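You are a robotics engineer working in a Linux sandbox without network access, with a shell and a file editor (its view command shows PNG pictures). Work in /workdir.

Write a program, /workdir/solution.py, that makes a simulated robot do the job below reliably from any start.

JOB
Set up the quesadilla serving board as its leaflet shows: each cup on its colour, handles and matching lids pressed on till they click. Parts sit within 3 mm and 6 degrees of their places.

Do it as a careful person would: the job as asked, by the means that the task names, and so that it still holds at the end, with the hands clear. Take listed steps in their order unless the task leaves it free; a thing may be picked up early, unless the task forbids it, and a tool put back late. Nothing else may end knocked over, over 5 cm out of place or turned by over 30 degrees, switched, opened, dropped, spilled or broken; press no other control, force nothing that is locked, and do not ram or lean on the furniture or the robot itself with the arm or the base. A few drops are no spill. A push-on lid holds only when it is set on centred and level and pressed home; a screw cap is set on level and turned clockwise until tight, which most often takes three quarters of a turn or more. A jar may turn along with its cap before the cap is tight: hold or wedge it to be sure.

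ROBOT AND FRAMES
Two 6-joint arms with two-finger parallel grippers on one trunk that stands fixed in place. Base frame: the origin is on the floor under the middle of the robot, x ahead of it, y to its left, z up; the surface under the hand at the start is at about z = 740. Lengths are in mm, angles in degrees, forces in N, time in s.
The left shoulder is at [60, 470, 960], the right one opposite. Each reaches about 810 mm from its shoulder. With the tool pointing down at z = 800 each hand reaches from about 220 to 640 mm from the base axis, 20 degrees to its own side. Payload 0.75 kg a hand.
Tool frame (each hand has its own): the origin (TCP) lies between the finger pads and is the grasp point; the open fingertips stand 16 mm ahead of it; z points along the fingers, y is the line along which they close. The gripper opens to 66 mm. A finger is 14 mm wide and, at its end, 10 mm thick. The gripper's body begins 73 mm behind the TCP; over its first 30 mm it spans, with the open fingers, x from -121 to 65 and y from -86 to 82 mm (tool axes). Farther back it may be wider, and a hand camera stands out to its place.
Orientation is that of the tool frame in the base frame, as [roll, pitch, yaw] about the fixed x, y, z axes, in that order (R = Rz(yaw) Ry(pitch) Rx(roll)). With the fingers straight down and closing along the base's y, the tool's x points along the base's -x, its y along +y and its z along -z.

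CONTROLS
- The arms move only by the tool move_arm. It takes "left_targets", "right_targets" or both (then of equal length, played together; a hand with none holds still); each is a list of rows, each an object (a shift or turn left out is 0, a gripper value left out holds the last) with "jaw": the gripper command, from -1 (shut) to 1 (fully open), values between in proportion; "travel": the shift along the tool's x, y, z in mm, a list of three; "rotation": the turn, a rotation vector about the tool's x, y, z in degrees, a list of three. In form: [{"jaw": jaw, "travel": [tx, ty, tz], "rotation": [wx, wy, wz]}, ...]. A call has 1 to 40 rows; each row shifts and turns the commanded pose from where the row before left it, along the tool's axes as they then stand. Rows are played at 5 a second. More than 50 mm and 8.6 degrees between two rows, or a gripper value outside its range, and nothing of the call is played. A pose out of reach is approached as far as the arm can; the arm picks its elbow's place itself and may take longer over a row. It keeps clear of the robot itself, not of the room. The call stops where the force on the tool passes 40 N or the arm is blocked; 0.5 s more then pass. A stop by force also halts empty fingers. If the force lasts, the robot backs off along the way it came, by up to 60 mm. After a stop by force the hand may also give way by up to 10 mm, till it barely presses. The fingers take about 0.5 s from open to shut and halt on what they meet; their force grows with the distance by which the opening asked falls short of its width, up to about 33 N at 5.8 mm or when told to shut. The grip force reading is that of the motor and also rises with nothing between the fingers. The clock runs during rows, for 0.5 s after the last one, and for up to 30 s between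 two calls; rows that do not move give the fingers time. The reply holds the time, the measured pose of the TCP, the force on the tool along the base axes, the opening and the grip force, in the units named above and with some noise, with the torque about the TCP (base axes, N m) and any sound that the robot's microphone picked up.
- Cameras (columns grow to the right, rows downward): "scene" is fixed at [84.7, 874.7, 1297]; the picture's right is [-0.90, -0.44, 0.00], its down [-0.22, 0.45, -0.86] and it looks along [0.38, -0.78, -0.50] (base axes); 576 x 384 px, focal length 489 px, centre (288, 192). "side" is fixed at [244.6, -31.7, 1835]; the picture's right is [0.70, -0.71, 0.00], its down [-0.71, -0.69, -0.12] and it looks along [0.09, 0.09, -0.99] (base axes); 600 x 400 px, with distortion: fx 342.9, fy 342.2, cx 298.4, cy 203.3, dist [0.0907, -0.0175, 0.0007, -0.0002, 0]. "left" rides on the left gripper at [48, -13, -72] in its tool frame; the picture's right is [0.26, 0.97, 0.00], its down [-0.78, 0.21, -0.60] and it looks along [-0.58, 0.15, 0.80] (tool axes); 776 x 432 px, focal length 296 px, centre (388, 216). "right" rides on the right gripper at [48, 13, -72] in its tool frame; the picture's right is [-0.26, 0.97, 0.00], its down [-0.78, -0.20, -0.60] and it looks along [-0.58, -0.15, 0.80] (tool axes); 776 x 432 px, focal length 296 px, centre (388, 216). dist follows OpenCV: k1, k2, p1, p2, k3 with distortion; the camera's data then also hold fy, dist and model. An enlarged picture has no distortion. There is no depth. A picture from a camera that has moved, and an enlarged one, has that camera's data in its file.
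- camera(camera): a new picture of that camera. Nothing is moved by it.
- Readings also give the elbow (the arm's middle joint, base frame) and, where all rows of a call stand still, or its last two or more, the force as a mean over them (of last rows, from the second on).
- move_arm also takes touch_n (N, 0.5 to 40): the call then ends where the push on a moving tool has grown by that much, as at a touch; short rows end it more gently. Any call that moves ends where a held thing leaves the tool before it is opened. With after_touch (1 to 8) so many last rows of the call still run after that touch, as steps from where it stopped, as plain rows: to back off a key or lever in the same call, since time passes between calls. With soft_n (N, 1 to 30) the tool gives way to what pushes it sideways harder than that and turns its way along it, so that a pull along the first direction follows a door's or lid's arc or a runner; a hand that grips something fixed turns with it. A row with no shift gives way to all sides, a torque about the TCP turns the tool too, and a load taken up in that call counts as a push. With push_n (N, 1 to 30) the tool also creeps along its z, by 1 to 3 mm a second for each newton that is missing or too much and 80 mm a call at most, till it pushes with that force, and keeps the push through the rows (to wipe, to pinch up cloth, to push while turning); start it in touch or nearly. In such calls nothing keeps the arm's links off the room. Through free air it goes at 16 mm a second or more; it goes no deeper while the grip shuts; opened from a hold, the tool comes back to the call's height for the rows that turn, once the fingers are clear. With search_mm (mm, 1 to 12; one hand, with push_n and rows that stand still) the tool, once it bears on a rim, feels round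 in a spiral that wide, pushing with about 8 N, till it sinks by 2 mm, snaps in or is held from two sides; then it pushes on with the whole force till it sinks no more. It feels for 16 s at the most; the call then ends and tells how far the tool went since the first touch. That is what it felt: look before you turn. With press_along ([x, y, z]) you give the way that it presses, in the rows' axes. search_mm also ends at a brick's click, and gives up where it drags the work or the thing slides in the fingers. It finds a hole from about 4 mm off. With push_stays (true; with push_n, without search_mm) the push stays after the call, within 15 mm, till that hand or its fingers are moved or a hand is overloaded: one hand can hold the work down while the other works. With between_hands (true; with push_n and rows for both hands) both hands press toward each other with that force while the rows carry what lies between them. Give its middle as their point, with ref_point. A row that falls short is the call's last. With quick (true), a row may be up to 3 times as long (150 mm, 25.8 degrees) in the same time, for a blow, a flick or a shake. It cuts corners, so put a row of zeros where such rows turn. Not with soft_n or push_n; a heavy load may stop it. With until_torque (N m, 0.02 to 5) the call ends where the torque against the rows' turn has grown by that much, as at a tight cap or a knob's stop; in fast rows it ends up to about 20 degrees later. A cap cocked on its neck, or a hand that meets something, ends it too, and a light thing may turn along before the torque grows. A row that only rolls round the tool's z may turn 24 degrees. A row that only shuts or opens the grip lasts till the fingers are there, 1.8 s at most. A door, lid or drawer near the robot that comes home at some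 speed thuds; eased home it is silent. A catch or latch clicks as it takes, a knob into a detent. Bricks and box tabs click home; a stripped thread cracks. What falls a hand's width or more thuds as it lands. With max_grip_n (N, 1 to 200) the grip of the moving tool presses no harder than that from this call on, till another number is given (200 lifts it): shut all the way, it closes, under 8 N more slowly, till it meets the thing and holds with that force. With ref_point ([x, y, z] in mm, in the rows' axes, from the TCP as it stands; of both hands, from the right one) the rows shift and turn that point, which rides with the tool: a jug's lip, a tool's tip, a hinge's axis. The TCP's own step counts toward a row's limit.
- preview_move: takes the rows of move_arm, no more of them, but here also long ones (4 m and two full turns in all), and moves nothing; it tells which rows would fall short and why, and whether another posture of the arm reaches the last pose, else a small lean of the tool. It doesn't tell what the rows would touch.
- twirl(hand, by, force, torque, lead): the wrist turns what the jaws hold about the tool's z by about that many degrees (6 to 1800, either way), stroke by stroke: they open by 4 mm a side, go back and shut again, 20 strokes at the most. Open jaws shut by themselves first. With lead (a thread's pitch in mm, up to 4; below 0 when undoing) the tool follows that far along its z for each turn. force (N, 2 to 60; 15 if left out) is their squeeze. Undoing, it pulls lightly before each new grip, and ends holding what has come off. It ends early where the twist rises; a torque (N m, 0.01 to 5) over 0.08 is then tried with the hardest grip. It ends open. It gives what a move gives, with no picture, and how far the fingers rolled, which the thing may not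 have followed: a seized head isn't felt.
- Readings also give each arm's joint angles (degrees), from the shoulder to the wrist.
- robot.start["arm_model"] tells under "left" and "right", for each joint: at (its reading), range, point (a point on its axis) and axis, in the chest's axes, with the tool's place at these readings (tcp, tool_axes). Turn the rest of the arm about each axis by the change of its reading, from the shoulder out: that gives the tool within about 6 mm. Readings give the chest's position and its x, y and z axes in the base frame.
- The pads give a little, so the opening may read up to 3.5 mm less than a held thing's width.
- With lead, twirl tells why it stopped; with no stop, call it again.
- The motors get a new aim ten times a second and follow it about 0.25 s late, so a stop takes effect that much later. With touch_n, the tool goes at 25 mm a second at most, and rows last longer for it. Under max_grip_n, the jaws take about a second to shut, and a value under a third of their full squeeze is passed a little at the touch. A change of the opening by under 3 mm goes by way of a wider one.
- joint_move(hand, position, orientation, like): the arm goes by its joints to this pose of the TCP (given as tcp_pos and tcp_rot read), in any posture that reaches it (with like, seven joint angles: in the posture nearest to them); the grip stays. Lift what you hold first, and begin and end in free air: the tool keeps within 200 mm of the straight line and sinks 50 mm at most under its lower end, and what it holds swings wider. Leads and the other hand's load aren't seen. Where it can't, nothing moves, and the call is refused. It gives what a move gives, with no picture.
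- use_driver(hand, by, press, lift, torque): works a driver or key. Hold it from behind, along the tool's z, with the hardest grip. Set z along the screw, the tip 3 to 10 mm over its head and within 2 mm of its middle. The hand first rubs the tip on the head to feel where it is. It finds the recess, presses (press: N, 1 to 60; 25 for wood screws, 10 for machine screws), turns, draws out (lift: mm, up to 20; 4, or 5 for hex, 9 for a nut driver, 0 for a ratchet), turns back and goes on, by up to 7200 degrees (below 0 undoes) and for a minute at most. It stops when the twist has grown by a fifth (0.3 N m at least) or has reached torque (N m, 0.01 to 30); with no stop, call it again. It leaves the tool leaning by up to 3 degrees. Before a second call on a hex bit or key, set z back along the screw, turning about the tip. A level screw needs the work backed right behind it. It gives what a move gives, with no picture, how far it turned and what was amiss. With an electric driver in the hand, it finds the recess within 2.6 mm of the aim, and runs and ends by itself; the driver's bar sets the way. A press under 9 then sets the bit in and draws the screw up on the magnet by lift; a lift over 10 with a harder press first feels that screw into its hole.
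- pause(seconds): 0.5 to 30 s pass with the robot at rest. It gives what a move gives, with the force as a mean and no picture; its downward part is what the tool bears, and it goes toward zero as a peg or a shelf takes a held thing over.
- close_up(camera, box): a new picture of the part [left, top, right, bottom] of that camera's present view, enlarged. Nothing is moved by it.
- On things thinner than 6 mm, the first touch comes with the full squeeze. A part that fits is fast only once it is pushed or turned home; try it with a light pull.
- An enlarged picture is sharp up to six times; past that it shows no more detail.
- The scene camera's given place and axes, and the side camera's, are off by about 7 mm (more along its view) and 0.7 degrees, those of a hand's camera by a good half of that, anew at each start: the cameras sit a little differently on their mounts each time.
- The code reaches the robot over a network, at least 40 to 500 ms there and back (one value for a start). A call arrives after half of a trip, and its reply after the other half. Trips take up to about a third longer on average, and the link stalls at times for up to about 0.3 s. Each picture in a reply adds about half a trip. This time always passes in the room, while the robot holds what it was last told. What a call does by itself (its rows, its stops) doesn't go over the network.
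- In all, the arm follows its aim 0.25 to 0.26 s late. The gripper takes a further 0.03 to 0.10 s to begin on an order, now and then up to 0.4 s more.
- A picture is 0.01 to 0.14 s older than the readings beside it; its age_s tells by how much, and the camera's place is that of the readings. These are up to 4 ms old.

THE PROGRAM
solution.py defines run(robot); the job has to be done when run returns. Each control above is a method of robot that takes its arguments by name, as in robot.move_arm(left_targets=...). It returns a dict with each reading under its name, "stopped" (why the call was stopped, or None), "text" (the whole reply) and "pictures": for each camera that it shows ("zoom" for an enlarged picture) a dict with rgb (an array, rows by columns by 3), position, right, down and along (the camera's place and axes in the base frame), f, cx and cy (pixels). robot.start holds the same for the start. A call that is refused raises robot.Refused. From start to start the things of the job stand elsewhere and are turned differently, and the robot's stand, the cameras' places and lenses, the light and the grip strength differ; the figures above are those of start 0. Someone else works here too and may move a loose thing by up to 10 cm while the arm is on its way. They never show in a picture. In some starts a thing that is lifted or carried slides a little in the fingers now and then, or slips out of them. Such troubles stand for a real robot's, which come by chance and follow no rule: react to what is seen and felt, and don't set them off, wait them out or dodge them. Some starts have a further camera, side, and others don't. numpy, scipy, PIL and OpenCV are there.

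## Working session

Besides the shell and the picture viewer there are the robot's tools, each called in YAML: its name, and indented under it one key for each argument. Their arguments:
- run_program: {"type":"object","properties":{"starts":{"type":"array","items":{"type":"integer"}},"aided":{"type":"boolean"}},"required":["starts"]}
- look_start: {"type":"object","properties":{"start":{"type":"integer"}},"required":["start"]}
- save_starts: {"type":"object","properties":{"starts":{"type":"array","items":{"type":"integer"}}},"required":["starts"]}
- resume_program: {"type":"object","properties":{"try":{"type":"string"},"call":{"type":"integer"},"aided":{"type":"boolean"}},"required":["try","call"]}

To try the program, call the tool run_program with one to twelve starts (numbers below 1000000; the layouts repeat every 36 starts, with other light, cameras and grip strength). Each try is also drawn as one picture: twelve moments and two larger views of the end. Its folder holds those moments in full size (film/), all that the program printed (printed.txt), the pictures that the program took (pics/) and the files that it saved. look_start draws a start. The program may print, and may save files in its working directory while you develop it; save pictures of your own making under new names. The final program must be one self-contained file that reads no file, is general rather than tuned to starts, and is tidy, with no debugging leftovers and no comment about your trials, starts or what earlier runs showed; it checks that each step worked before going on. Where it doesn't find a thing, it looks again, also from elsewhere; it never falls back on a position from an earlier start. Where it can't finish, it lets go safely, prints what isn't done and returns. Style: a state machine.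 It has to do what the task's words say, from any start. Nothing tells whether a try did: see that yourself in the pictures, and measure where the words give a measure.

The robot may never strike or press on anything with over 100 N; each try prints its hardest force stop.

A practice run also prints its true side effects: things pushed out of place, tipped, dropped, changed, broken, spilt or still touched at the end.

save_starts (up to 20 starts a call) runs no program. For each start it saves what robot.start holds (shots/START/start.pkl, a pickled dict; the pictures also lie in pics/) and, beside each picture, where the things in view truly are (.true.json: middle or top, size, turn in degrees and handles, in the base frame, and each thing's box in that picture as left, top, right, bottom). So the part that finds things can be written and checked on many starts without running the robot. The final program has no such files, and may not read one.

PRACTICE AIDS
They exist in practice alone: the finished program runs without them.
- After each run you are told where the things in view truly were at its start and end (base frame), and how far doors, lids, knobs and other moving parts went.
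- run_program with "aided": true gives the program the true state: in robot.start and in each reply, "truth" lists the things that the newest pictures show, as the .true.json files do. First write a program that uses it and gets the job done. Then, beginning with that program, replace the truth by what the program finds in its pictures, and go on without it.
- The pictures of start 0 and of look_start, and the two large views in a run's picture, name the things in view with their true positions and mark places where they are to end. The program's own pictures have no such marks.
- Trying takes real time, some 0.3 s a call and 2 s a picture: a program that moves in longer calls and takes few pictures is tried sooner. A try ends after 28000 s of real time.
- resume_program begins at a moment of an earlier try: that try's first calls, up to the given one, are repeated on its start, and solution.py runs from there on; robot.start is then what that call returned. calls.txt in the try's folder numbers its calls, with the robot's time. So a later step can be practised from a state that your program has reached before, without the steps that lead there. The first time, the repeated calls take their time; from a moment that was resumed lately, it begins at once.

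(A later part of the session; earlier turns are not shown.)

View /tmp/m.png

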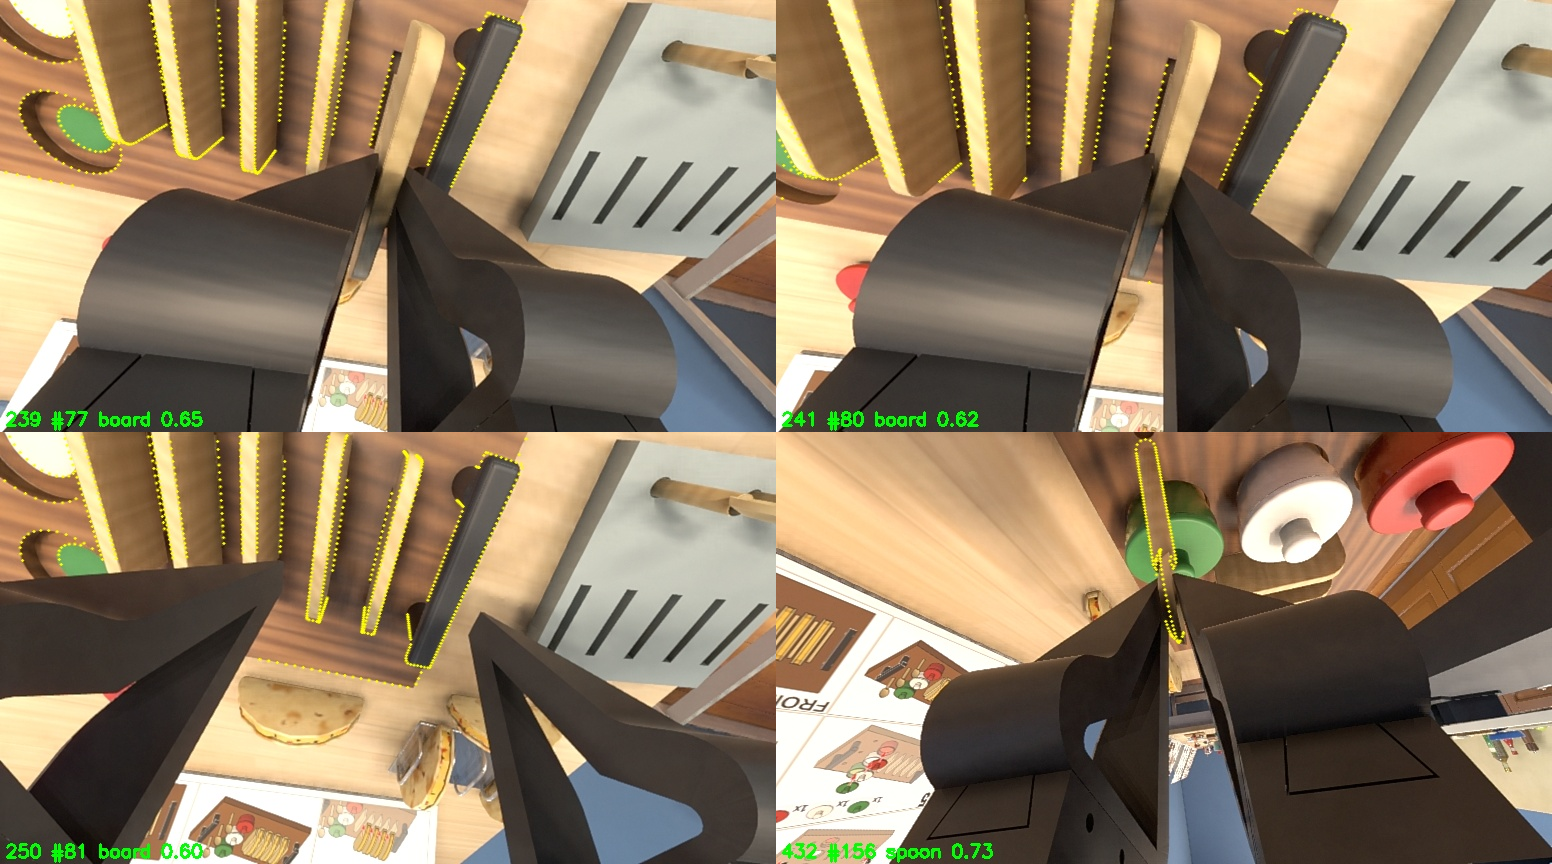

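```bash
cd /workdir/dev; ls; wc -l p[0-9]_*.py; cat p1_geom.py
```

```text
__pycache__
b1.py
b2.py
base.py
build.py
c1.py
data.py
dbg.py
devlog.py
ed.py
fitdim.py
joints.py
l1.py
lg.sh
mo.py
old
p1_geom.py
p2_shapes.py
p3_seeing.py
p4_arm.py
p5_plan.py
p6_world.py
p7_job.py
q1.py
q2.py
q3.py
rec.py
replay.py
s1.py
shapes_fit.py
snaps.py
sol.py
tworld.py
v0.py
x1.py
x2.py
  451 p1_geom.py
  148 p2_shapes.py
  205 p3_seeing.py
  203 p4_arm.py
  116 p5_plan.py
   84 p6_world.py
  438 p7_job.py
 1645 total
import collections
import enum
import functools

import cv2
import numpy as np
from scipy.optimize import least_squares
from scipy.spatial import ConvexHull
from scipy.spatial.transform import Rotation

# ---------------------------------------------------------------- geometry (mm, degrees)

RAD = np.pi / 180
GRAIN = 0.75
UP = np.array([0.0, 0.0, 1.0])
DOWN = np.diag([-1.0, 1.0, -1.0])


def rot(vector):
    return Rotation.from_rotvec(np.asarray(vector, float) * RAD).as_matrix()


def rotvec(R):
    return Rotation.from_matrix(R[..., :3, :3]).as_rotvec() / RAD


def turn(axis, angle):
    """The 4x4 turn about coordinate axis 0, 1 or 2."""
    T, c, s = np.eye(4), np.cos(angle * RAD), np.sin(angle * RAD)
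    i, j = (axis + 1) % 3, (axis + 2) % 3
    T[i, i], T[i, j], T[j, i], T[j, j] = c, -s, s, c
    return T


def pose(R=None, p=(0, 0, 0)):
    T = np.eye(4)
    if R is not None:
        T[:3, :3] = R
    T[:3, 3] = p
    return T


def shift(x=0.0, y=0.0, z=0.0):
    return pose(None, (x, y, z))


def flat(x, y, z, yaw=0.0):
    return shift(x, y, z) @ turn(2, yaw)


def inv(T):
    return pose(T[:3, :3].T, -T[:3, :3].T @ T[:3, 3])


def apply(T, points):
    return np.asarray(points, float) @ T[:3, :3].T + T[:3, 3]


def nudge(T, d):
    """T shifted by d[:3] and turned by d[3:], both in its own axes."""
    return T @ pose(rot(d[3:]), d[:3])


def offset(A, B):
    """The nudge that takes A to B."""
    D = inv(A) @ B
    return np.r_[D[:3, 3], rotvec(D)]


def yaw_of(T):
    return np.arctan2(T[1, 0], T[0, 0]) / RAD


def lean_of(T):
    return np.arccos(np.clip(T[2, 2], -1, 1)) / RAD


def norm(v):
    return float(np.linalg.norm(v))


def apart(A, B):
    return norm((A - B)[:2, 3])


def unit(v):
    return v / (np.linalg.norm(v, axis=-1, keepdims=True) + 1e-12)


# ---------------------------------------------------------------- arm kinematics

HANDS = ("left", "right")
SIDE = {"left": 1, "right": -1}
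SHOULDER = {hand: np.array([60.0, 470.0 * SIDE[hand], 960.0]) for hand in HANDS}
UPPER_ARM, FOREARM, HAND_LENGTH = 305.85, 300.0, 199.7
REACH = 597.0


def forward(hand, q):
    T = pose(None, SHOULDER[hand]) @ turn(2, q[0]) @ turn(1, q[1]) @ shift(UPPER_ARM)
    T = T @ turn(1, q[2]) @ shift(FOREARM) @ turn(0, q[3]) @ turn(1, q[4]) @ turn(0, q[5])
    return T @ shift(HAND_LENGTH) @ turn(1, 90)


def wrist(hand, T):
    """The wrist's centre, seen from the shoulder."""
    return T[..., :3, 3] - HAND_LENGTH * T[..., :3, 2] - SHOULDER[hand]


def inverse(hand, T):
    w = wrist(hand, T)
    cos = np.clip((w @ w - UPPER_ARM ** 2 - FOREARM ** 2) / (2 * UPPER_ARM * FOREARM), -1, 1)
    elbow = np.arccos(cos)
    pitch = -np.arctan2(w[2], norm(w[:2])) - np.arctan2(FOREARM * np.sin(elbow), UPPER_ARM + FOREARM * cos)
    q = np.array([np.arctan2(w[1], w[0]), pitch, elbow]) / RAD
    M = (turn(2, q[0]) @ turn(1, q[1] + q[2])).T @ pose(T[:3, :3]) @ turn(1, -90)
    rest = [np.arctan2(M[1, 0], -M[2, 0]), np.arccos(np.clip(M[0, 0], -1, 1)), np.arctan2(M[0, 1], M[0, 2])]
    return np.r_[q, np.array(rest) / RAD]


def nominal_mount(hand):
    """The hand camera's frame (right, down, along) in the tool frame, before calibration."""
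    s = SIDE[hand]
    U, _, V = np.linalg.svd([[0.256 * s, -0.7757, -0.5768], [0.9667, 0.2054 * s, 0.1528 * s], [0, -0.5966, 0.8024]])
    return pose(U @ V, (48.2, -12.8 * s, -72.6))


# ---------------------------------------------------------------- shapes

class Solid:
    """A convex piece: its corners, its planes, and samples along its edges."""

    def __init__(self, points, step=2.0, drawn=True):
        points = np.asarray(points, float)
        hull = ConvexHull(points)
        self.corners = points[hull.vertices]
        self.planes = np.unique(hull.equations.round(4), axis=0)
        self.centre = (self.corners.min(0) + self.corners.max(0)) / 2
        self.radius = np.linalg.norm(self.corners - self.centre, axis=1).max()
        rows = []
        for i, facet in enumerate(hull.simplices if drawn else []):
            for k, j in enumerate(hull.neighbors[i]):
                n1, n2 = hull.equations[i, :3], hull.equations[j, :3]
                if j > i and n1 @ n2 < 0.9995:
                    a, b = points[np.delete(facet, k)]
                    count = max(1, round(norm(b - a) / step))
                    rows += [np.r_[a + (b - a) * (m + 0.5) / count, unit(b - a), n1, n2, norm(b - a) / count / step]
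                             for m in range(count)]
        self.edges = np.array(rows).reshape(-1, 13)
        self.struts = points[np.vstack([hull.simplices[:, :2], hull.simplices[:, 1:], hull.simplices[:, ::2]])]

    def depth(self, points):
        """How far each point lies outside (negative: inside), by the nearest plane."""
        return (points @ self.planes[:, :3].T + self.planes[:, 3]).max(1)

    def hides(self, eye, points, margin):
        """Which points are hidden from the eye by this piece, grown by the margin."""
        rays = points - eye
        along = np.clip(rays @ (self.centre - eye) / (rays * rays).sum(1), 0, 1)
        near = np.linalg.norm(eye + along[:, None] * rays - self.centre, axis=1) < self.radius + margin + 1
        if near.any():
            start = self.planes[:, :3] @ eye + self.planes[:, 3] - margin
            slope = rays[near] @ self.planes[:, :3].T
            t = -start / np.where(np.abs(slope) < 1e-9, 1e-9, slope)
            enter = np.where(slope < 0, t, 0).max(1)
            near[near] = enter < np.where(slope >= 0, t, 1).min(1).clip(None, 1)
        return near


def box(x0, x1, y0, y1, z0, z1):
    return np.array([(x, y, z) for x in (x0, x1) for y in (y0, y1) for z in (z0, z1)], float)


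def ring(radius, count):
    a = np.arange(count) * 2 * np.pi / count
    return np.c_[radius * np.cos(a), radius * np.sin(a), 0 * a]


def lathe(profile, sides=32, x=0.0, y=0.0):
    a = np.arange(sides) * 2 * np.pi / sides
    grow = 2 / (1 + np.cos(np.pi / sides))
    return np.vstack([np.c_[x + r * grow * np.cos(a), y + r * grow * np.sin(a), z + 0 * a] for r, z in profile])


def slab(outline, thickness):
    """An outline in the x-z plane, thickened along y."""
    return np.array([(x, y, z) for x, z in outline for y in (-thickness / 2, thickness / 2)], float)


def loop(points, step, contrast=(0, 0, 0), weight=1.0, trim=0.0):
    """Marks along a closed outline on a level face: place, tangent, inward way, contrast, weight."""
    points, rows = np.asarray(points, float), []
    for a, b in zip(points, np.roll(points, -1, 0)):
        length, t = norm(b - a), unit(b - a)
        count = max(1, round((length - 2 * trim) / step))
        rows += [np.r_[a + t * (trim + (length - 2 * trim) * (m + 0.5) / count), t, np.cross(UP, t), contrast, weight]
                 for m in range(count)]
    return np.array(rows)


def circle(x, y, z, r, step, contrast=(0, 0, 0), weight=1.0):
    sides = max(8, round(2 * np.pi * r / step))
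    a = np.arange(sides) * 2 * np.pi / sides
    r = r / np.cos(np.pi / sides)
    return loop(np.c_[x + r * np.cos(a), y + r * np.sin(a), z + 0 * a], 1e3, contrast, weight)


class Shape:
    """Convex pieces with drawn marks on them. The contrast of an edge is the way in which the
    colour features change when going inward across it; all zero if that isn't known."""

    def __init__(self, solids, marks=(), contrast=(0, 0, 0), crease=0.5):
        self.solids, self.contrast, self.crease = solids, np.array(contrast, float), crease
        self.marks = np.vstack(marks) if len(marks) else np.zeros((0, 13))
        self.corners = np.vstack([s.corners for s in solids])

    def skin(self):
        """Points on the surface, about 3 mm apart along the edges."""
        points = np.vstack([np.linspace(a, b, 2 + int(norm(b - a) / 3)) for s in self.solids for a, b in s.struts])
        return points[np.unique(np.floor(points / 3), axis=0, return_index=True)[1]]

    def hides(self, eye, points, margin):
        hidden = np.zeros(len(points), bool)
        for solid in self.solids:
            hidden |= solid.hides(eye, points, margin)
        return hidden

    def seen_marks(self, eye):
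        marks = self.marks[self.marks[:, 2] < eye[2]]
        return marks[~self.hides(eye, marks[:, :3], -0.3)]

    def outline(self, eye):
        """All edge samples that can be seen from the eye, in the form of marks."""
        found = [self.seen_marks(eye)]
        for solid in self.solids:
            E = solid.edges
            front1, front2 = (((eye - E[:, :3]) * E[:, k:k + 3]).sum(1) > 0 for k in (6, 9))
            rim = front1 != front2
            keep = rim | (front1 & front2 & ((E[:, 6:9] * E[:, 9:12]).sum(1) < 0.6) & (self.crease > 0))
            E, rim = E[keep], rim[keep]
            seen, backed = np.ones(len(E), bool), np.zeros(len(E), bool)
            beyond = E[:, :3] + 100 * unit(E[:, :3] - eye)
            for other in self.solids:
                if other is not solid and len(E):
                    seen &= ~other.hides(eye, E[:, :3], 0.2)
                    backed |= other.hides(eye, beyond, 0.0)
            free = rim & ~backed
            marks = np.c_[E[:, :6], -(E[:, 6:9] + E[:, 9:12]), free[:, None] * self.contrast,
                          E[:, 12] * np.where(free, 1.0, self.crease)]
            found.append(marks[seen & (marks[:, 12] > 0)])
        return np.vstack(found)


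class Group:
    """Shapes that stand fixed to each other, each with its pose in the group's frame. The first counts most."""

    def __init__(self, members):
        self.members = members
        self.corners = np.vstack([apply(T, shape.corners) for shape, T in members])

    def outline(self, eye):
        found = []
        for i, (shape, T) in enumerate(self.members):
            marks = shape.outline(apply(inv(T), eye))
            marks = np.c_[apply(T, marks[:, :3]), marks[:, 3:6] @ T[:3, :3].T, marks[:, 6:9] @ T[:3, :3].T, marks[:, 9:]]
            found.append(np.c_[marks[:, :12], marks[:, 12] * (0.4 if i else 1), np.full(len(marks), i)])
        marks = np.vstack(found)
        for i, (shape, T) in enumerate(self.members):
            back = inv(T)
            marks = marks[~shape.hides(apply(back, eye), apply(back, marks[:, :3]), 0.3) | (marks[:, 13] == i)]
        return marks[:, :13]


# ---------------------------------------------------------------- pictures and model fitting

def camera_frame(picture):
    U, _, V = np.linalg.svd(np.array([picture["right"], picture["down"], picture["along"]]).T)
    return pose(U @ V, picture["position"])


class View:
    """A picture with its camera frame and its colour features (brightness, redness, yellowness)."""

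    def __init__(self, picture, frame, blockers=()):
        self.frame, self.blockers = frame, list(blockers)
        self.f, self.centre = picture["f"], np.array([picture["cx"], picture["cy"]]) - 0.5
        rgb = picture["rgb"].astype(np.float32)
        self.size = np.array(rgb.shape[1::-1])
        self.rgb = rgb / max(np.percentile(rgb[::4, ::4].mean(2), 88), 8.0)
        log = np.log(self.rgb + 0.06)
        light = 2 * np.sqrt(self.rgb @ np.float32([0.3, 0.59, 0.11]) + 0.01)
        self.features = np.dstack([light, 0.7 * (log[..., 0] - log[..., 1]), 0.7 * (log[..., 1] - log[..., 2])])
        self.blurred, self.classes = {}, {}

    @property
    def eye(self):
        return self.frame[:3, 3]

    def smooth(self, sigma):
        sigma = round(sigma * 5) / 5
        if sigma not in self.blurred:
            self.blurred[sigma] = cv2.GaussianBlur(self.features, (0, 0), sigma)
        return self.blurred[sigma]

    def free(self):
        """The pixels that no blocker covers."""
        mask = np.ones(self.size[::-1], np.uint8)
        for shape, T in self.blockers:
            for solid in shape.solids:
                corners = apply(T, solid.corners)
                if ((corners - self.eye) @ self.frame[:3, 2]).max() > 0:
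                    hull = cv2.convexHull(self.project(corners).clip(-3e4, 3e4).astype(np.int32))
                    cv2.fillConvexPoly(mask, hull, 0)
        return cv2.erode(mask, np.ones((7, 7)))

    def project(self, points):
        X = apply(inv(self.frame), points)
        return self.centre + self.f * X[..., :2] / np.maximum(X[..., 2:], 1.0)

    def cast(self, pixels, z):
        """Where the rays through the pixels meet the level plane at height z."""
        pixels = np.asarray(pixels, float)
        rays = np.c_[(pixels - self.centre) / self.f, np.ones(len(pixels))] @ self.frame[:3, :3].T
        return self.eye + rays * ((z - self.eye[2]) / np.minimum(rays[:, 2], -1e-3))[:, None]

    def sees(self, points, blockers=(), margin=1.5):
        uv = self.project(points)
        seen = ((uv > 3) & (uv < self.size - 4)).all(1) & ((points - self.eye) @ self.frame[:3, 2] > 15)
        for shape, T in self.blockers + list(blockers):
            if seen.any():
                back = inv(T)
                seen[seen] = ~shape.hides(apply(back, self.eye), apply(back, points[seen]), margin)
        return seen

    def sample(self, pixels, sigma=0.6):
        return cv2.remap(self.smooth(sigma), np.atleast_3d(pixels).astype(np.float32), None, cv2.INTER_LINEAR,
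                         borderMode=cv2.BORDER_REPLICATE)


class Edges:
    """The edges that a shape at a pose should show in a view, and how they move when it is nudged.
    They are measured in grains: pixels, or more than that where a pixel is finer than the shapes are true."""

    def __init__(self, view, shape, T, blockers):
        marks = shape.outline(apply(inv(T), view.eye))
        self.total = marks[:, 12].sum()
        marks = marks[view.sees(apply(T, marks[:, :3]), blockers)]
        self.view, self.marks, self.contrast = view, marks, marks[:, 9:12]
        M = inv(view.frame) @ T
        X, R = apply(M, marks[:, :3]), M[:3, :3]
        self.uv = view.centre + view.f * X[:, :2] / X[:, 2:]
        tangent = marks[:, 3:6] @ R.T
        tangent = tangent[:, :2] - X[:, :2] / X[:, 2:] * tangent[:, 2:]
        self.weight = marks[:, 12] * np.clip(1.5 * np.linalg.norm(tangent, axis=1), 0, 1)
        self.tangent = unit(tangent)
        normal = self.tangent[:, ::-1] * (1, -1)
        slope = np.c_[normal, -(normal * X[:, :2]).sum(1) / X[:, 2]] * (view.f / X[:, 2:]) @ R
        inward = np.where((slope * marks[:, 6:9]).sum(1) < 0, -1.0, 1.0)[:, None]
        grain = np.clip(GRAIN * view.f / X[:, 2:], 1, 2.4)
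        self.normal, slope = normal * inward * grain, slope * inward / grain
        self.tangent, self.blur = self.tangent * grain, 0.6 * np.median(grain) if len(X) else 0.6
        self.jacobian = np.c_[slope, np.cross(marks[:, :3], slope) * RAD]

    def responses(self, half, step):
        """Edge strength along each sample's normal, at 2 * half + 1 places."""
        k = np.arange(-half - 1, half + 2) * step
        line = self.uv[:, None] + k[None, :, None] * self.normal[:, None]
        along = 1.3 * step * self.tangent[:, None]
        values = sum(self.view.sample(line + s * along, self.blur * step) for s in (-1, 0, 1)) / 3
        change = (values[:, 2:] - values[:, :-2]) / 2
        strength = np.linalg.norm(change, axis=2)
        signed = (change * self.contrast[:, None]).sum(2)
        known = self.contrast.any(1)[:, None]
        inside = ((line > 0) & (line < self.view.size - 1)).all(2)[:, 1:-1]
        return np.where(known, np.sqrt(np.clip(signed, 0, None) * strength), strength) * inside


class Fit:
    """A fitted pose with its support (share of the seen edges found) and its information matrix."""

    def __init__(self, T, support=0.0, seen=0.0, share=0.0, information=None):
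        self.T, self.support, self.seen, self.share = T, support, seen, share
        self.information = np.zeros((6, 6)) if information is None else information


def search(edges, spread, start, rng):
    """The best nudge (in standard deviations) over whole response profiles, by cross-entropy search."""
    moves = np.hstack([e.jacobian.T for e in edges]).T @ spread
    step = float(np.clip(np.percentile(np.linalg.norm(moves, axis=1), 80) / 8, 1.0, 6.0))
    half = 30
    table = np.vstack([e.responses(half, step) for e in edges])
    table = table / (table + 0.04)
    table = (table - table.mean(1, keepdims=True)) * np.concatenate([e.weight for e in edges])[:, None]
    table[:, [0, -1]] = 0
    pick = rng.permutation(len(table))[:350]
    table, moves = table[pick].astype(np.float32), (moves[pick] / step).astype(np.float32)
    rows = np.arange(len(table)) * table.shape[1]
    scale = np.abs(table).max(1).sum() + 1e-6

    def score(z):
        index = np.clip(z.astype(np.float32) @ moves.T + (half + 0.5), 0, 2 * half).astype(np.int32)
        return table.ravel()[index + rows].sum(1) / scale - 0.006 * ((z + start) ** 2).sum(1)

    n = spread.shape[1]
    z = np.vstack([np.zeros(n), rng.normal(size=(4000, n)) * rng.choice([0.4, 0.9, 1.4], (4000, 1)) - start])
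    for width in (0.35, 0.2, 0.12, 0.07, 0.04):
        elite = z[np.argsort(-score(z))[:24]]
        z = np.vstack([elite, np.repeat(elite, 30, 0) + rng.normal(size=(720, n)) * width])
    return z[np.argmax(score(z))], step


def track(views, shape, T, sigma, blockers=(), coarse=True):
    """Fits a shape to one or more views. sigma holds the prior's standard deviations of a nudge
    of T, or is a matrix whose columns are such nudges."""
    sigma = np.asarray(sigma, float)
    spread = np.diag(sigma)[:, sigma > 0] if sigma.ndim == 1 else sigma
    z, rng, step = np.zeros(spread.shape[1]), np.random.default_rng(0), 1.0

    def edges_now():
        found = [Edges(view, shape, nudge(T, spread @ z), blockers) for view in views]
        return [e for e in found if len(e.uv)]

    for narrow in (1.0, 0.35) if coarse else ():
        edges = edges_now()
        if sum(len(e.uv) for e in edges) < 8:
            return Fit(T)
        dz, step = search(edges, spread * narrow, z * (narrow == 1), rng)
        z = z + dz * narrow
    for half, step in ((4, min(max(step, 1.5), 3.0)), (4, 1.0), (3, 1.0)):
        edges = edges_now()
        if sum(len(e.uv) for e in edges) < 8:
            return Fit(T)
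        table = np.vstack([e.responses(half, step) for e in edges])
        rows = np.arange(len(table))
        peak = (table * np.exp(-0.5 * (np.arange(-half, half + 1) / half) ** 2))[:, 1:-1].argmax(1) + 1
        a, b, c = table[rows, peak - 1], table[rows, peak], table[rows, peak + 1]
        found = (peak - half + np.clip((a - c) / (2 * (a - 2 * b + c) - 1e-9), -1, 1)) * step
        weight = np.concatenate([e.weight for e in edges])
        quality = b ** 2 / (b ** 2 + 0.02 ** 2) * (b > 0.9 * np.maximum(a, c))
        J = np.vstack([e.jacobian for e in edges])
        A, dz = J @ spread, 0 * z
        for _ in range(6):
            agree = quality / (1 + ((found - A @ dz) / (0.45 * half * step)) ** 2) ** 2
            w = weight * agree * min(1.0, 60 / weight.sum())
            dz = np.linalg.solve(A.T @ (A * w[:, None]) + np.eye(len(z)), A.T @ (w * found) - z)
        z = z + dz
    seen = sum(e.marks[:, 12].sum() for e in edges)
    return Fit(nudge(T, spread @ z), float(weight @ agree / weight.sum()), float(weight.sum()),
               float(seen / sum(e.total for e in edges)), J.T @ (J * w[:, None]))
```

```bash
cd /workdir/dev; cat p2_shapes.py p3_seeing.py
```

```text
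# ---------------------------------------------------------------- the things of the job

TABLE_Z, BOARD_Z = 740.0, 764.0
SLOTS = [-112.0 + 29 * k for k in range(5)]
WELL_U, HOLE_U, PEG_U, PEG_V = 54.0, 105.0, 143.0, 36.0
LANES = {"red": -63.0, "white": 0.0, "green": 63.0}
DARKER = (-1, 0, 0)
TINT = {"red": (0, 1, 0), "white": (0.7, -0.5, -0.5), "green": (0, -1, 0)}


def rectangle(x0, x1, y0, y1, z=0.0):
    return [(x0, y0, z), (x1, y0, z), (x1, y1, z), (x0, y1, z)]


class BoardShape(Shape):
    """The board, with its origin in the middle of its top and x toward the wells."""

    def __init__(self):
        marks = [loop(rectangle(u - 3.6, u + 3.6, -25.6, 25.6), 3, DARKER, trim=1) for u in SLOTS]
        for colour, v in LANES.items():
            marks += [circle(WELL_U, v, -9.6, 14, 3, TINT[colour]), circle(WELL_U, v, 0, 24, 4, DARKER, 0.4),
                      circle(HOLE_U, v, 0, 4.8, 2, DARKER)]
        marks.append(loop(rectangle(-160, 160, -100, 100), 6, DARKER, 0.5, trim=2))
        super().__init__([Solid(box(-160, 160, -100, 100, -24, 0), drawn=False)], marks)

    def seen_marks(self, eye):
        place, inward = self.marks[:, :3], self.marks[:, 6:9]
        at_top = place + (eye - place) * (place[:, 2:] / (place[:, 2:] - eye[2]))
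        sunk = (place[:, 2] < 0) & (np.linalg.norm((at_top - place - 14 * inward)[:, :2], axis=1) > 22.5)
        facing = ((eye - place) * inward).sum(1) < 0
        near_side = (self.marks[:, 12] == 0.5) & facing
        return self.marks[~(sunk | near_side)]


def cup_shape(colour):
    wall, rim = lathe([(20.2, 0), (23.4, 18), (25.2, 31.8)]), lathe([(26, 31.8), (26, 32.7), (25.1, 33.6)])
    return Shape([Solid(wall, drawn=False), Solid(rim)], [circle(0, 0, 33.6, 22.8, 2, weight=0.7)], TINT[colour], 0.8)


def lid_shape(colour):
    return Shape([Solid(lathe([(26.7, 5), (26.7, 8.1), (26, 8.8)])), Solid(lathe([(7.4, 8.8), (7.4, 21.6)], 16), 1.5),
                  Solid(lathe([(8.3, 21.6), (8.3, 23.5), (7.3, 24.5)], 16), 1.5)], contrast=TINT[colour], crease=0.3)


def rounded(x, z, radius, count=5):
    """A quarter circle that rounds the corner at (x, z)."""
    return [(x - radius + radius * np.cos(a), z - radius + radius * np.sin(a)) for a in np.linspace(0, np.pi / 2, count)]


def handle_shape():
    bar = np.vstack([box(-49.7 + 6.9 - y, 49.7 - 6.9 + y, -y, y, 32.3 - z, 32.3 + z) for y, z in rounded(6.9, 5.8, 3.5, 3)])
    posts = [Solid(lathe([(7.9, 0), (7.9, 26.5)], 16, x)) for x in (-PEG_V, PEG_V)]
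    return Shape([Solid(bar)] + posts, contrast=DARKER, crease=0)


def divider_shape():
    plate = [(side * x, z) for side in (1, -1) for x, z in rounded(41, 45.8, 8) + [(41, 12)]]
    return Shape([Solid(slab(plate, 5.8)), Solid(box(-25, 25, -2.9, 2.9, 0, 12))], crease=0.7)


def spoon_shape():
    bowl = [slab(ring(k, 20)[:, :2] * (11.5, 16.2) + (0, 68), 6.5 * np.sqrt(1 - k * k)) for k in (1, 0.85, 0.5)]
    return Shape([Solid(lathe([(3.9, 0), (3.9, 55.5)], 12), 1.5), Solid(np.vstack(bowl), 1.5)], crease=0.1)


def quesadilla_shape():
    arc = ring(1, 32)[:17, :2] * (50.8, 49.2)
    filling = [np.r_[a[0] + t * (b - a)[0], side * 4.8, a[1] + t * (b - a)[1], np.insert(unit(b - a), 1, 0), 0, -side, 0, 0, 0, 1, 1]
               for side in (1, -1) for a, b in zip(arc, arc[1:]) for t in (1 / 6, 3 / 6, 5 / 6)]
    return Shape([Solid(slab(arc, 15))], [np.array(filling)], crease=0)


FINGER_WEDGE = np.array([(x, y, 16.0) for x in (8.2, -1.7) for y in (0.1, 1.95)]
                        + [(x, y, -36.4) for x in (18.65, -20.7) for y in (5.4, 25.0)])
FINGER_ROOT = np.array([(x, y, z) for x, z, y0, y1 in ((18, -36, 5, 25), (-21, -36, 5, 25), (25, -46, 6, 30),
                                                       (28, -58, 6, 32), (25, -75, 6, 34), (-32, -60, 6, 32),
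                                                       (-32, -75, 6, 34)) for y in (y0, y1)], float)
FINGERTIP = np.array([3.3, 0.0, 16.0])
FINGER = [Solid(FINGER_WEDGE), Solid(FINGER_ROOT)]
HAND_BODY = [Solid(box(*sides), drawn=False) for sides in ((-122, -30, -28, 28, -140, -92), (-32, 32, -86, 86, -115, -73),
                                                           (30, 66, -32, 32, -105, -68), (-45, 45, -45, 45, -230, -110))]


@functools.lru_cache(maxsize=None)
def fingers(opening, drawn=False):
    return Shape([Solid((piece + (0, opening / 2, 0)) * (1, side, 1), 1.0, drawn and piece is FINGER_WEDGE)
                  for side in (1, -1) for piece in (FINGER_WEDGE, FINGER_ROOT)], contrast=DARKER, crease=0)


class Kind:
    """A sort of part. Its origin is the middle of its foot, and x is its long axis. It is gripped across y
    at grip_z, where it is so wide, with the jaws open by spare more; it enters its seat by depth."""

    def __init__(self, name, shape, colour=None, width=0.0, grip_z=0.0, spare=0.0, squeeze=0.0, depth=0.0, round_=False):
        self.name, self.shape, self.colour, self.round = name, shape, colour, round_
        self.title, self.clicks = f"{colour} {name}" if round_ else name, name in ("handle", "lid")
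        self.width, self.grip_z, self.spare, self.squeeze, self.depth = width, grip_z, spare, squeeze, depth
        self.height = shape.corners[:, 2].max()
        self.turns = range(0, 360, 15) if round_ else (0, 180)


BOARD = Kind("board", BoardShape())
RACK = Kind("rack", Shape([Solid(box(-72.4, 72.4, -96.5, 48.7, 0, 18))], crease=0.7), "grey")
HANDLE = Kind("handle", handle_shape(), "black", 14, 33, 18, 200, 10)
DIVIDER = Kind("divider", divider_shape(), None, 6, 32, 12, 200, 12)
SPOON = Kind("spoon", spoon_shape(), None, 3.4, 68, 16, 200, 14)
QUESADILLA = Kind("quesadilla", quesadilla_shape(), "orange", 15, 44, 10, 15, 34)
CUPS = {c: Kind("cup", cup_shape(c), c, 52, 29, 14, 20, 9, True) for c in LANES}
LIDS = {c: Kind("lid", lid_shape(c), c, 16, 19, 18, 200, 5, True) for c in LANES}
RACK_SEATS = ([(DIVIDER, flat(30 * k - 60, 0, 6, 90)) for k in range(5)]
              + [(SPOON, flat(50 * k - 50, -80, 4)) for k in range(3)])
LEAFLET_STEPS = [
    [(HANDLE, flat(u, 0, 0, 90)) for u in (-PEG_U, PEG_U)],
    [(DIVIDER, flat(u, 0, -12, 90)) for u in SLOTS],
    [(CUPS[c], flat(WELL_U, v, -9)) for c, v in LANES.items()],
    [(LIDS[c], flat(WELL_U, v, 19.5)) for c, v in LANES.items()],
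    [(SPOON, flat(HOLE_U, v, -14)) for v in LANES.values()],
    [(QUESADILLA, flat(u + 14.5, 0, 0, 90)) for u in SLOTS[:4]],
]


class Thing:
    """Something in the room. If it stands in a carrier (the board, the rack or a hand), it moves with that."""

    def __init__(self, kind, local=None, carrier=None):
        self.kind, self.local, self.carrier = kind, local, carrier

    @property
    def located(self):
        return self.local is not None and (self.carrier is None or self.carrier.located)

    @property
    def T(self):
        return self.carrier.T @ self.local if self.carrier else self.local

    def put(self, T, carrier=None):
        self.carrier, self.local = carrier, inv(carrier.T) @ T if carrier else T


class Seat:
    """A place on the board for a part. One that belongs to no step of the leaflet is a stop on the board's top."""

    def __init__(self, kind, local, step=None):
        self.kind, self.local, self.step = kind, local, step
        self.depth = 0.0 if step is None else kind.depth
        self.part, self.tries, self.correction = None, 0, 0.0


# ---------------------------------------------------------------- finding things

class Plan:
    """A level grid over a part of the table, onto which views are laid."""

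    def __init__(self, x0, x1, y0, y1, cell):
        self.cell, self.corner = cell, np.array([x0, y0], float)
        self.y, self.x = np.mgrid[y0:y1:cell, x0:x1:cell]

    def lay(self, view, image, z):
        """The image as it lies on the plane at height z, and where that plane is in sight."""
        points = np.stack([self.x, self.y, z + 0 * self.x], -1)
        pixels = view.project(points).astype(np.float32)
        ahead = (points - view.eye) @ view.frame[:3, 2] > 30
        free = cv2.remap(view.free, pixels, None, cv2.INTER_NEAREST, borderValue=0) * ahead
        return cv2.remap(image, pixels, None, cv2.INTER_LINEAR, borderMode=cv2.BORDER_REPLICATE), free.astype(np.float32)

    def correlate(self, maps, points, weights, yaw):
        """For each place of a turned pattern of points: the sum of the maps under them, with their weights."""
        cells = np.rint(apply(turn(2, yaw), points)[:, :2] / self.cell).astype(int)
        half = np.abs(cells).max()
        total = 0
        for image, weight in zip(maps, weights):
            kernel = np.zeros((2 * half + 1, 2 * half + 1), np.float32)
            np.add.at(kernel, (cells[:, 1] + half, cells[:, 0] + half), weight)
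            total = total + cv2.filter2D(image, -1, kernel, borderType=cv2.BORDER_CONSTANT)
        return total

    def peaks(self, scores, yaws, z, count, apart):
        """The best poses in a stack of score maps, one for each yaw."""
        scores = np.array(scores)
        best, found = scores.max(0), []
        for _ in range(count):
            row, column = np.unravel_index(best.argmax(), best.shape)
            x, y = self.x[row, column], self.y[row, column]
            found.append((float(best[row, column]), flat(x, y, z, yaws[scores[:, row, column].argmax()])))
            best[np.hypot(self.x - x, self.y - y) < apart] = -np.inf
        return found


def sweep_board(view, plan, yaws, marks):
    """Poses at which the board's marks match the slopes of brightness and redness in a view."""
    image, free = plan.lay(view, view.smooth(1.0), BOARD_Z - 2)
    image, free = cv2.GaussianBlur(image, (0, 0), 1.0), cv2.erode(free, np.ones((3, 3)))
    maps = []
    for channel in (0, 1):
        slope = [cv2.Sobel(image[..., channel], -1, *order) / 8 for order in ((1, 0), (0, 1))]
        maps += [s / (np.hypot(*slope) + 0.05) * free for s in slope]
    scores = []
    for yaw in yaws:
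        inward = apply(turn(2, yaw), marks[:, 6:9])
        weights = [inward[:, axis] * marks[:, 9 + channel] * marks[:, 12] for channel in (0, 1) for axis in (0, 1)]
        scores.append(plan.correlate(maps, marks[:, :3], weights, yaw) / marks[:, 12].sum())
    return plan.peaks(scores, yaws, BOARD_Z, 4, 20)


def about(frame, T, sigma):
    """Nudges of T that amount to nudges of another frame with the given standard deviations."""
    D = inv(frame) @ T
    R, p = D[:3, :3].T, D[:3, 3]
    swing = np.cross(np.eye(3), p).T * RAD
    return np.block([[R, R @ swing], [np.zeros((3, 3)), R]]) * np.asarray(sigma, float)


class Calibration:
    """What turns one arm's readings into true poses: joint offsets, a last small nudge, the camera's mount."""

    SPREAD = np.array([1.5, 1.5, 1.5, 2.5, 2.5, 2.5, 1.0, 1.0, 1.0, 0.3, 0.3, 0.3])

    def __init__(self, hand):
        self.hand, self.values, self.mount = hand, np.zeros(12), nominal_mount(hand)

    def true(self, reading, values=None):
        values = self.values if values is None else values
        return nudge(forward(self.hand, inverse(self.hand, reading) + values[:6]), values[6:])

    def reading(self, true):
        return forward(self.hand, inverse(self.hand, true @ inv(nudge(np.eye(4), self.values[6:]))) - self.values[:6])

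    def view(self, picture, hand_shape):
        reading = camera_frame(picture) @ inv(nominal_mount(self.hand))
        tool = self.true(reading)
        view = View(picture, tool @ self.mount, [(hand_shape, tool)])
        view.reading, view.tool = reading, tool
        return view

    def fit_mount(self, picture, opening):
        """Finds the camera's place on the hand from the fingers' outline."""
        nominal = nominal_mount(self.hand)
        fit = track([View(picture, nominal)], fingers(opening, True), np.eye(4), [4, 3, 4, 0.35, 0.35, 0.35])
        if fit.support > 0.65:
            self.mount = inv(fit.T) @ nominal
        return fit.support > 0.65


class Sighting:
    """The board's pose in a hand's tool frame, at a reading of that arm."""

    def __init__(self, calibration, view, fit):
        self.calibration, self.reading, self.board = calibration, view.reading, inv(view.tool) @ fit.T
        noise = about(view.tool, fit.T, [0.4, 0.4, 0.4, 0.12, 0.12, 0.12])
        covariance = np.linalg.inv(fit.information + 1e-4 * np.eye(6)) + noise @ noise.T
        self.whiten = np.linalg.cholesky(np.linalg.inv(covariance)).T


def calibrate(calibrations, sightings, board):
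    """Adjusts both arms and the board's place to all sightings; returns the board and each sighting's misfit."""
    def misfits(x):
        placed = flat(x[0], x[1], BOARD_Z, x[2])
        values = {c: x[3 + 12 * i:15 + 12 * i] for i, c in enumerate(calibrations)}
        return np.array([s.whiten @ offset(s.calibration.true(s.reading, values[s.calibration]) @ s.board, placed)
                         for s in sightings])

    spread = np.tile(Calibration.SPREAD, len(calibrations))
    start = np.concatenate([[board[0, 3], board[1, 3], yaw_of(board)]] + [c.values for c in calibrations])
    x = least_squares(lambda x: np.r_[misfits(x).ravel(), x[3:] / spread], start, xtol=1e-5, ftol=1e-5).x
    for i, calibration in enumerate(calibrations):
        calibration.values = x[3 + 12 * i:15 + 12 * i]
    return flat(x[0], x[1], BOARD_Z, x[2]), np.sqrt((misfits(x) ** 2).mean(1))


def ramp(value, zero, one):
    return np.clip((value - zero) / (one - zero), 0, 1)


def colours(view):
    """How well each pixel fits each of the things' colours, judged against the table's colour in that view."""
    if not view.classes:
        features = view.smooth(0.8)
        laid, free = Plan(280, 720, -520, 480, 6.0).lay(view, features, TABLE_Z)
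        sample = laid[free > 0]
        if len(sample) > 100:
            sample = sample[(sample[:, 2] > 0.09) & (np.abs(sample[:, 1] - 0.13) < 0.14)
                            & (sample[:, 0] > 0.8 * np.percentile(sample[:, 0], 85))]
        table = np.median(sample, 0) if len(sample) > 60 else np.array([1.9, 0.14, 0.2])
        light, red, yellow = (features[..., 0] / table[0]) ** 2, features[..., 1] - table[1], features[..., 2] - table[2]
        pale = ramp(yellow / table[2], -0.25, -0.55) * ramp(red, 0.08, 0.02) * ramp(red, -0.32, -0.24)
        view.classes = {
            "red": ramp(red, 0.3, 0.45) * ramp(yellow, 0.25, 0.1),
            "green": ramp(red, -0.14, -0.26) * ramp(yellow, -0.1, 0.02),
            "white": pale * ramp(light, 0.5, 0.75) * ramp(yellow, -0.42, -0.32),
            "grey": pale * ramp(light, 1.15, 0.95) * ramp(light, 0.2, 0.3) * ramp(red, -0.03, -0.09),
            "black": ramp(light, 0.45, 0.3) * ramp(np.abs(red + 0.08), 0.2, 0.12) * ramp(yellow, 0.02, -0.06),
            "orange": ramp(yellow / table[2], 0.6, 1.5) * ramp(red, -0.12, -0.04) * ramp(light, 0.25, 0.45),
        }
    return view.classes


def patch(x0, x1, y0, y1, step=4.0):
    return np.array([(x, y, 0) for x in np.arange(x0, x1 + 0.1, step) for y in np.arange(y0, y1 + 0.1, step)])


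def bar(x0, x1, y):
    """Points along both sides of a part, from x0 to x1 on either end."""
    return np.array([(x * sx, y * sy, 0) for x in np.arange(x0, x1 + 0.1, 3) for sx in (1, -1) for sy in (1, -1)])


DISC = np.vstack([ring(6, 6), ring(13, 12), ring(20, 18)])
# For each sort of thing: the yaws to try, and level layers (height, points with its colour, points without).
PATTERNS = {
    "cup": ((0,), [(28, DISC, ring(35, 30))]),
    "lid": ((0,), [(9, DISC, ring(33, 30))]),
    "handle": (range(0, 180, 8), [(35, bar(0, 45, 2), np.vstack([bar(0, 45, 17), bar(60, 66, 2)]))]),
    "quesadilla": (range(0, 180, 8), [(50, bar(0, 20, 1.5), bar(0, 20, 13)), (40, bar(28, 38, 1.5), bar(28, 38, 13)),
                                      (24, bar(44, 50, 1.5), bar(60, 66, 1.5))]),
    "rack": (range(0, 360, 6), [(18, np.vstack([patch(-66, 66, -92, -48), bar(66, 69, 0), bar(66, 69, 20)]),
                                 np.vstack([patch(-70, 70, -108, -104), patch(80, 84, -95, 45), patch(-84, -80, -95, 45),
                                            patch(-70, 70, 56, 60)]))]),
}


def mosaic(views, plan, colour, z):
    """How well the colour fits each cell of a level plane, by the views that see it best."""
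    total, weight = 0, 1e-3
    for view in views:
        image, free = plan.lay(view, colours(view)[colour].astype(np.float32), z)
        height = view.eye[2] - z
        distance = np.sqrt((plan.x - view.eye[0]) ** 2 + (plan.y - view.eye[1]) ** 2 + height ** 2)
        quality = free * (height / distance) ** 4 * (300 / distance) ** 2
        total, weight = total + image * quality, weight + quality
    return (total / weight).astype(np.float32)


def sweep_colour(views, plan, kind, count, floor=TABLE_Z):
    """The poses at which a thing's colour pattern fits best, with their scores."""
    yaws, layers = PATTERNS[kind.name]
    scores = 0
    for z, inside, outside in layers:
        image = mosaic(views, plan, kind.colour, floor + z)
        weights = np.r_[np.full(len(inside), 1 / len(inside)), np.full(len(outside), -1 / len(outside))] / len(layers)
        scores = scores + np.array([plan.correlate([image], np.vstack([inside, outside]), [weights], yaw) for yaw in yaws])
    return plan.peaks(scores, yaws, floor, count, 20)


def best_views(views, shape, T, count, blockers=()):
    """The views that show most of a shape, most closely and from above."""
    points = apply(T, shape.corners[::max(1, len(shape.corners) // 24)])

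    def worth(view):
        ray = view.eye - points.mean(0)
        return view.sees(points, blockers).mean() ** 3 * (ray[2] / norm(ray)) / max(norm(ray), 150)
    ranked = sorted(((worth(view), i) for i, view in enumerate(views)), reverse=True)[:count]
    return [views[i] for value, i in ranked if value > 0.25 * ranked[0][0] and value > 1e-4]
```

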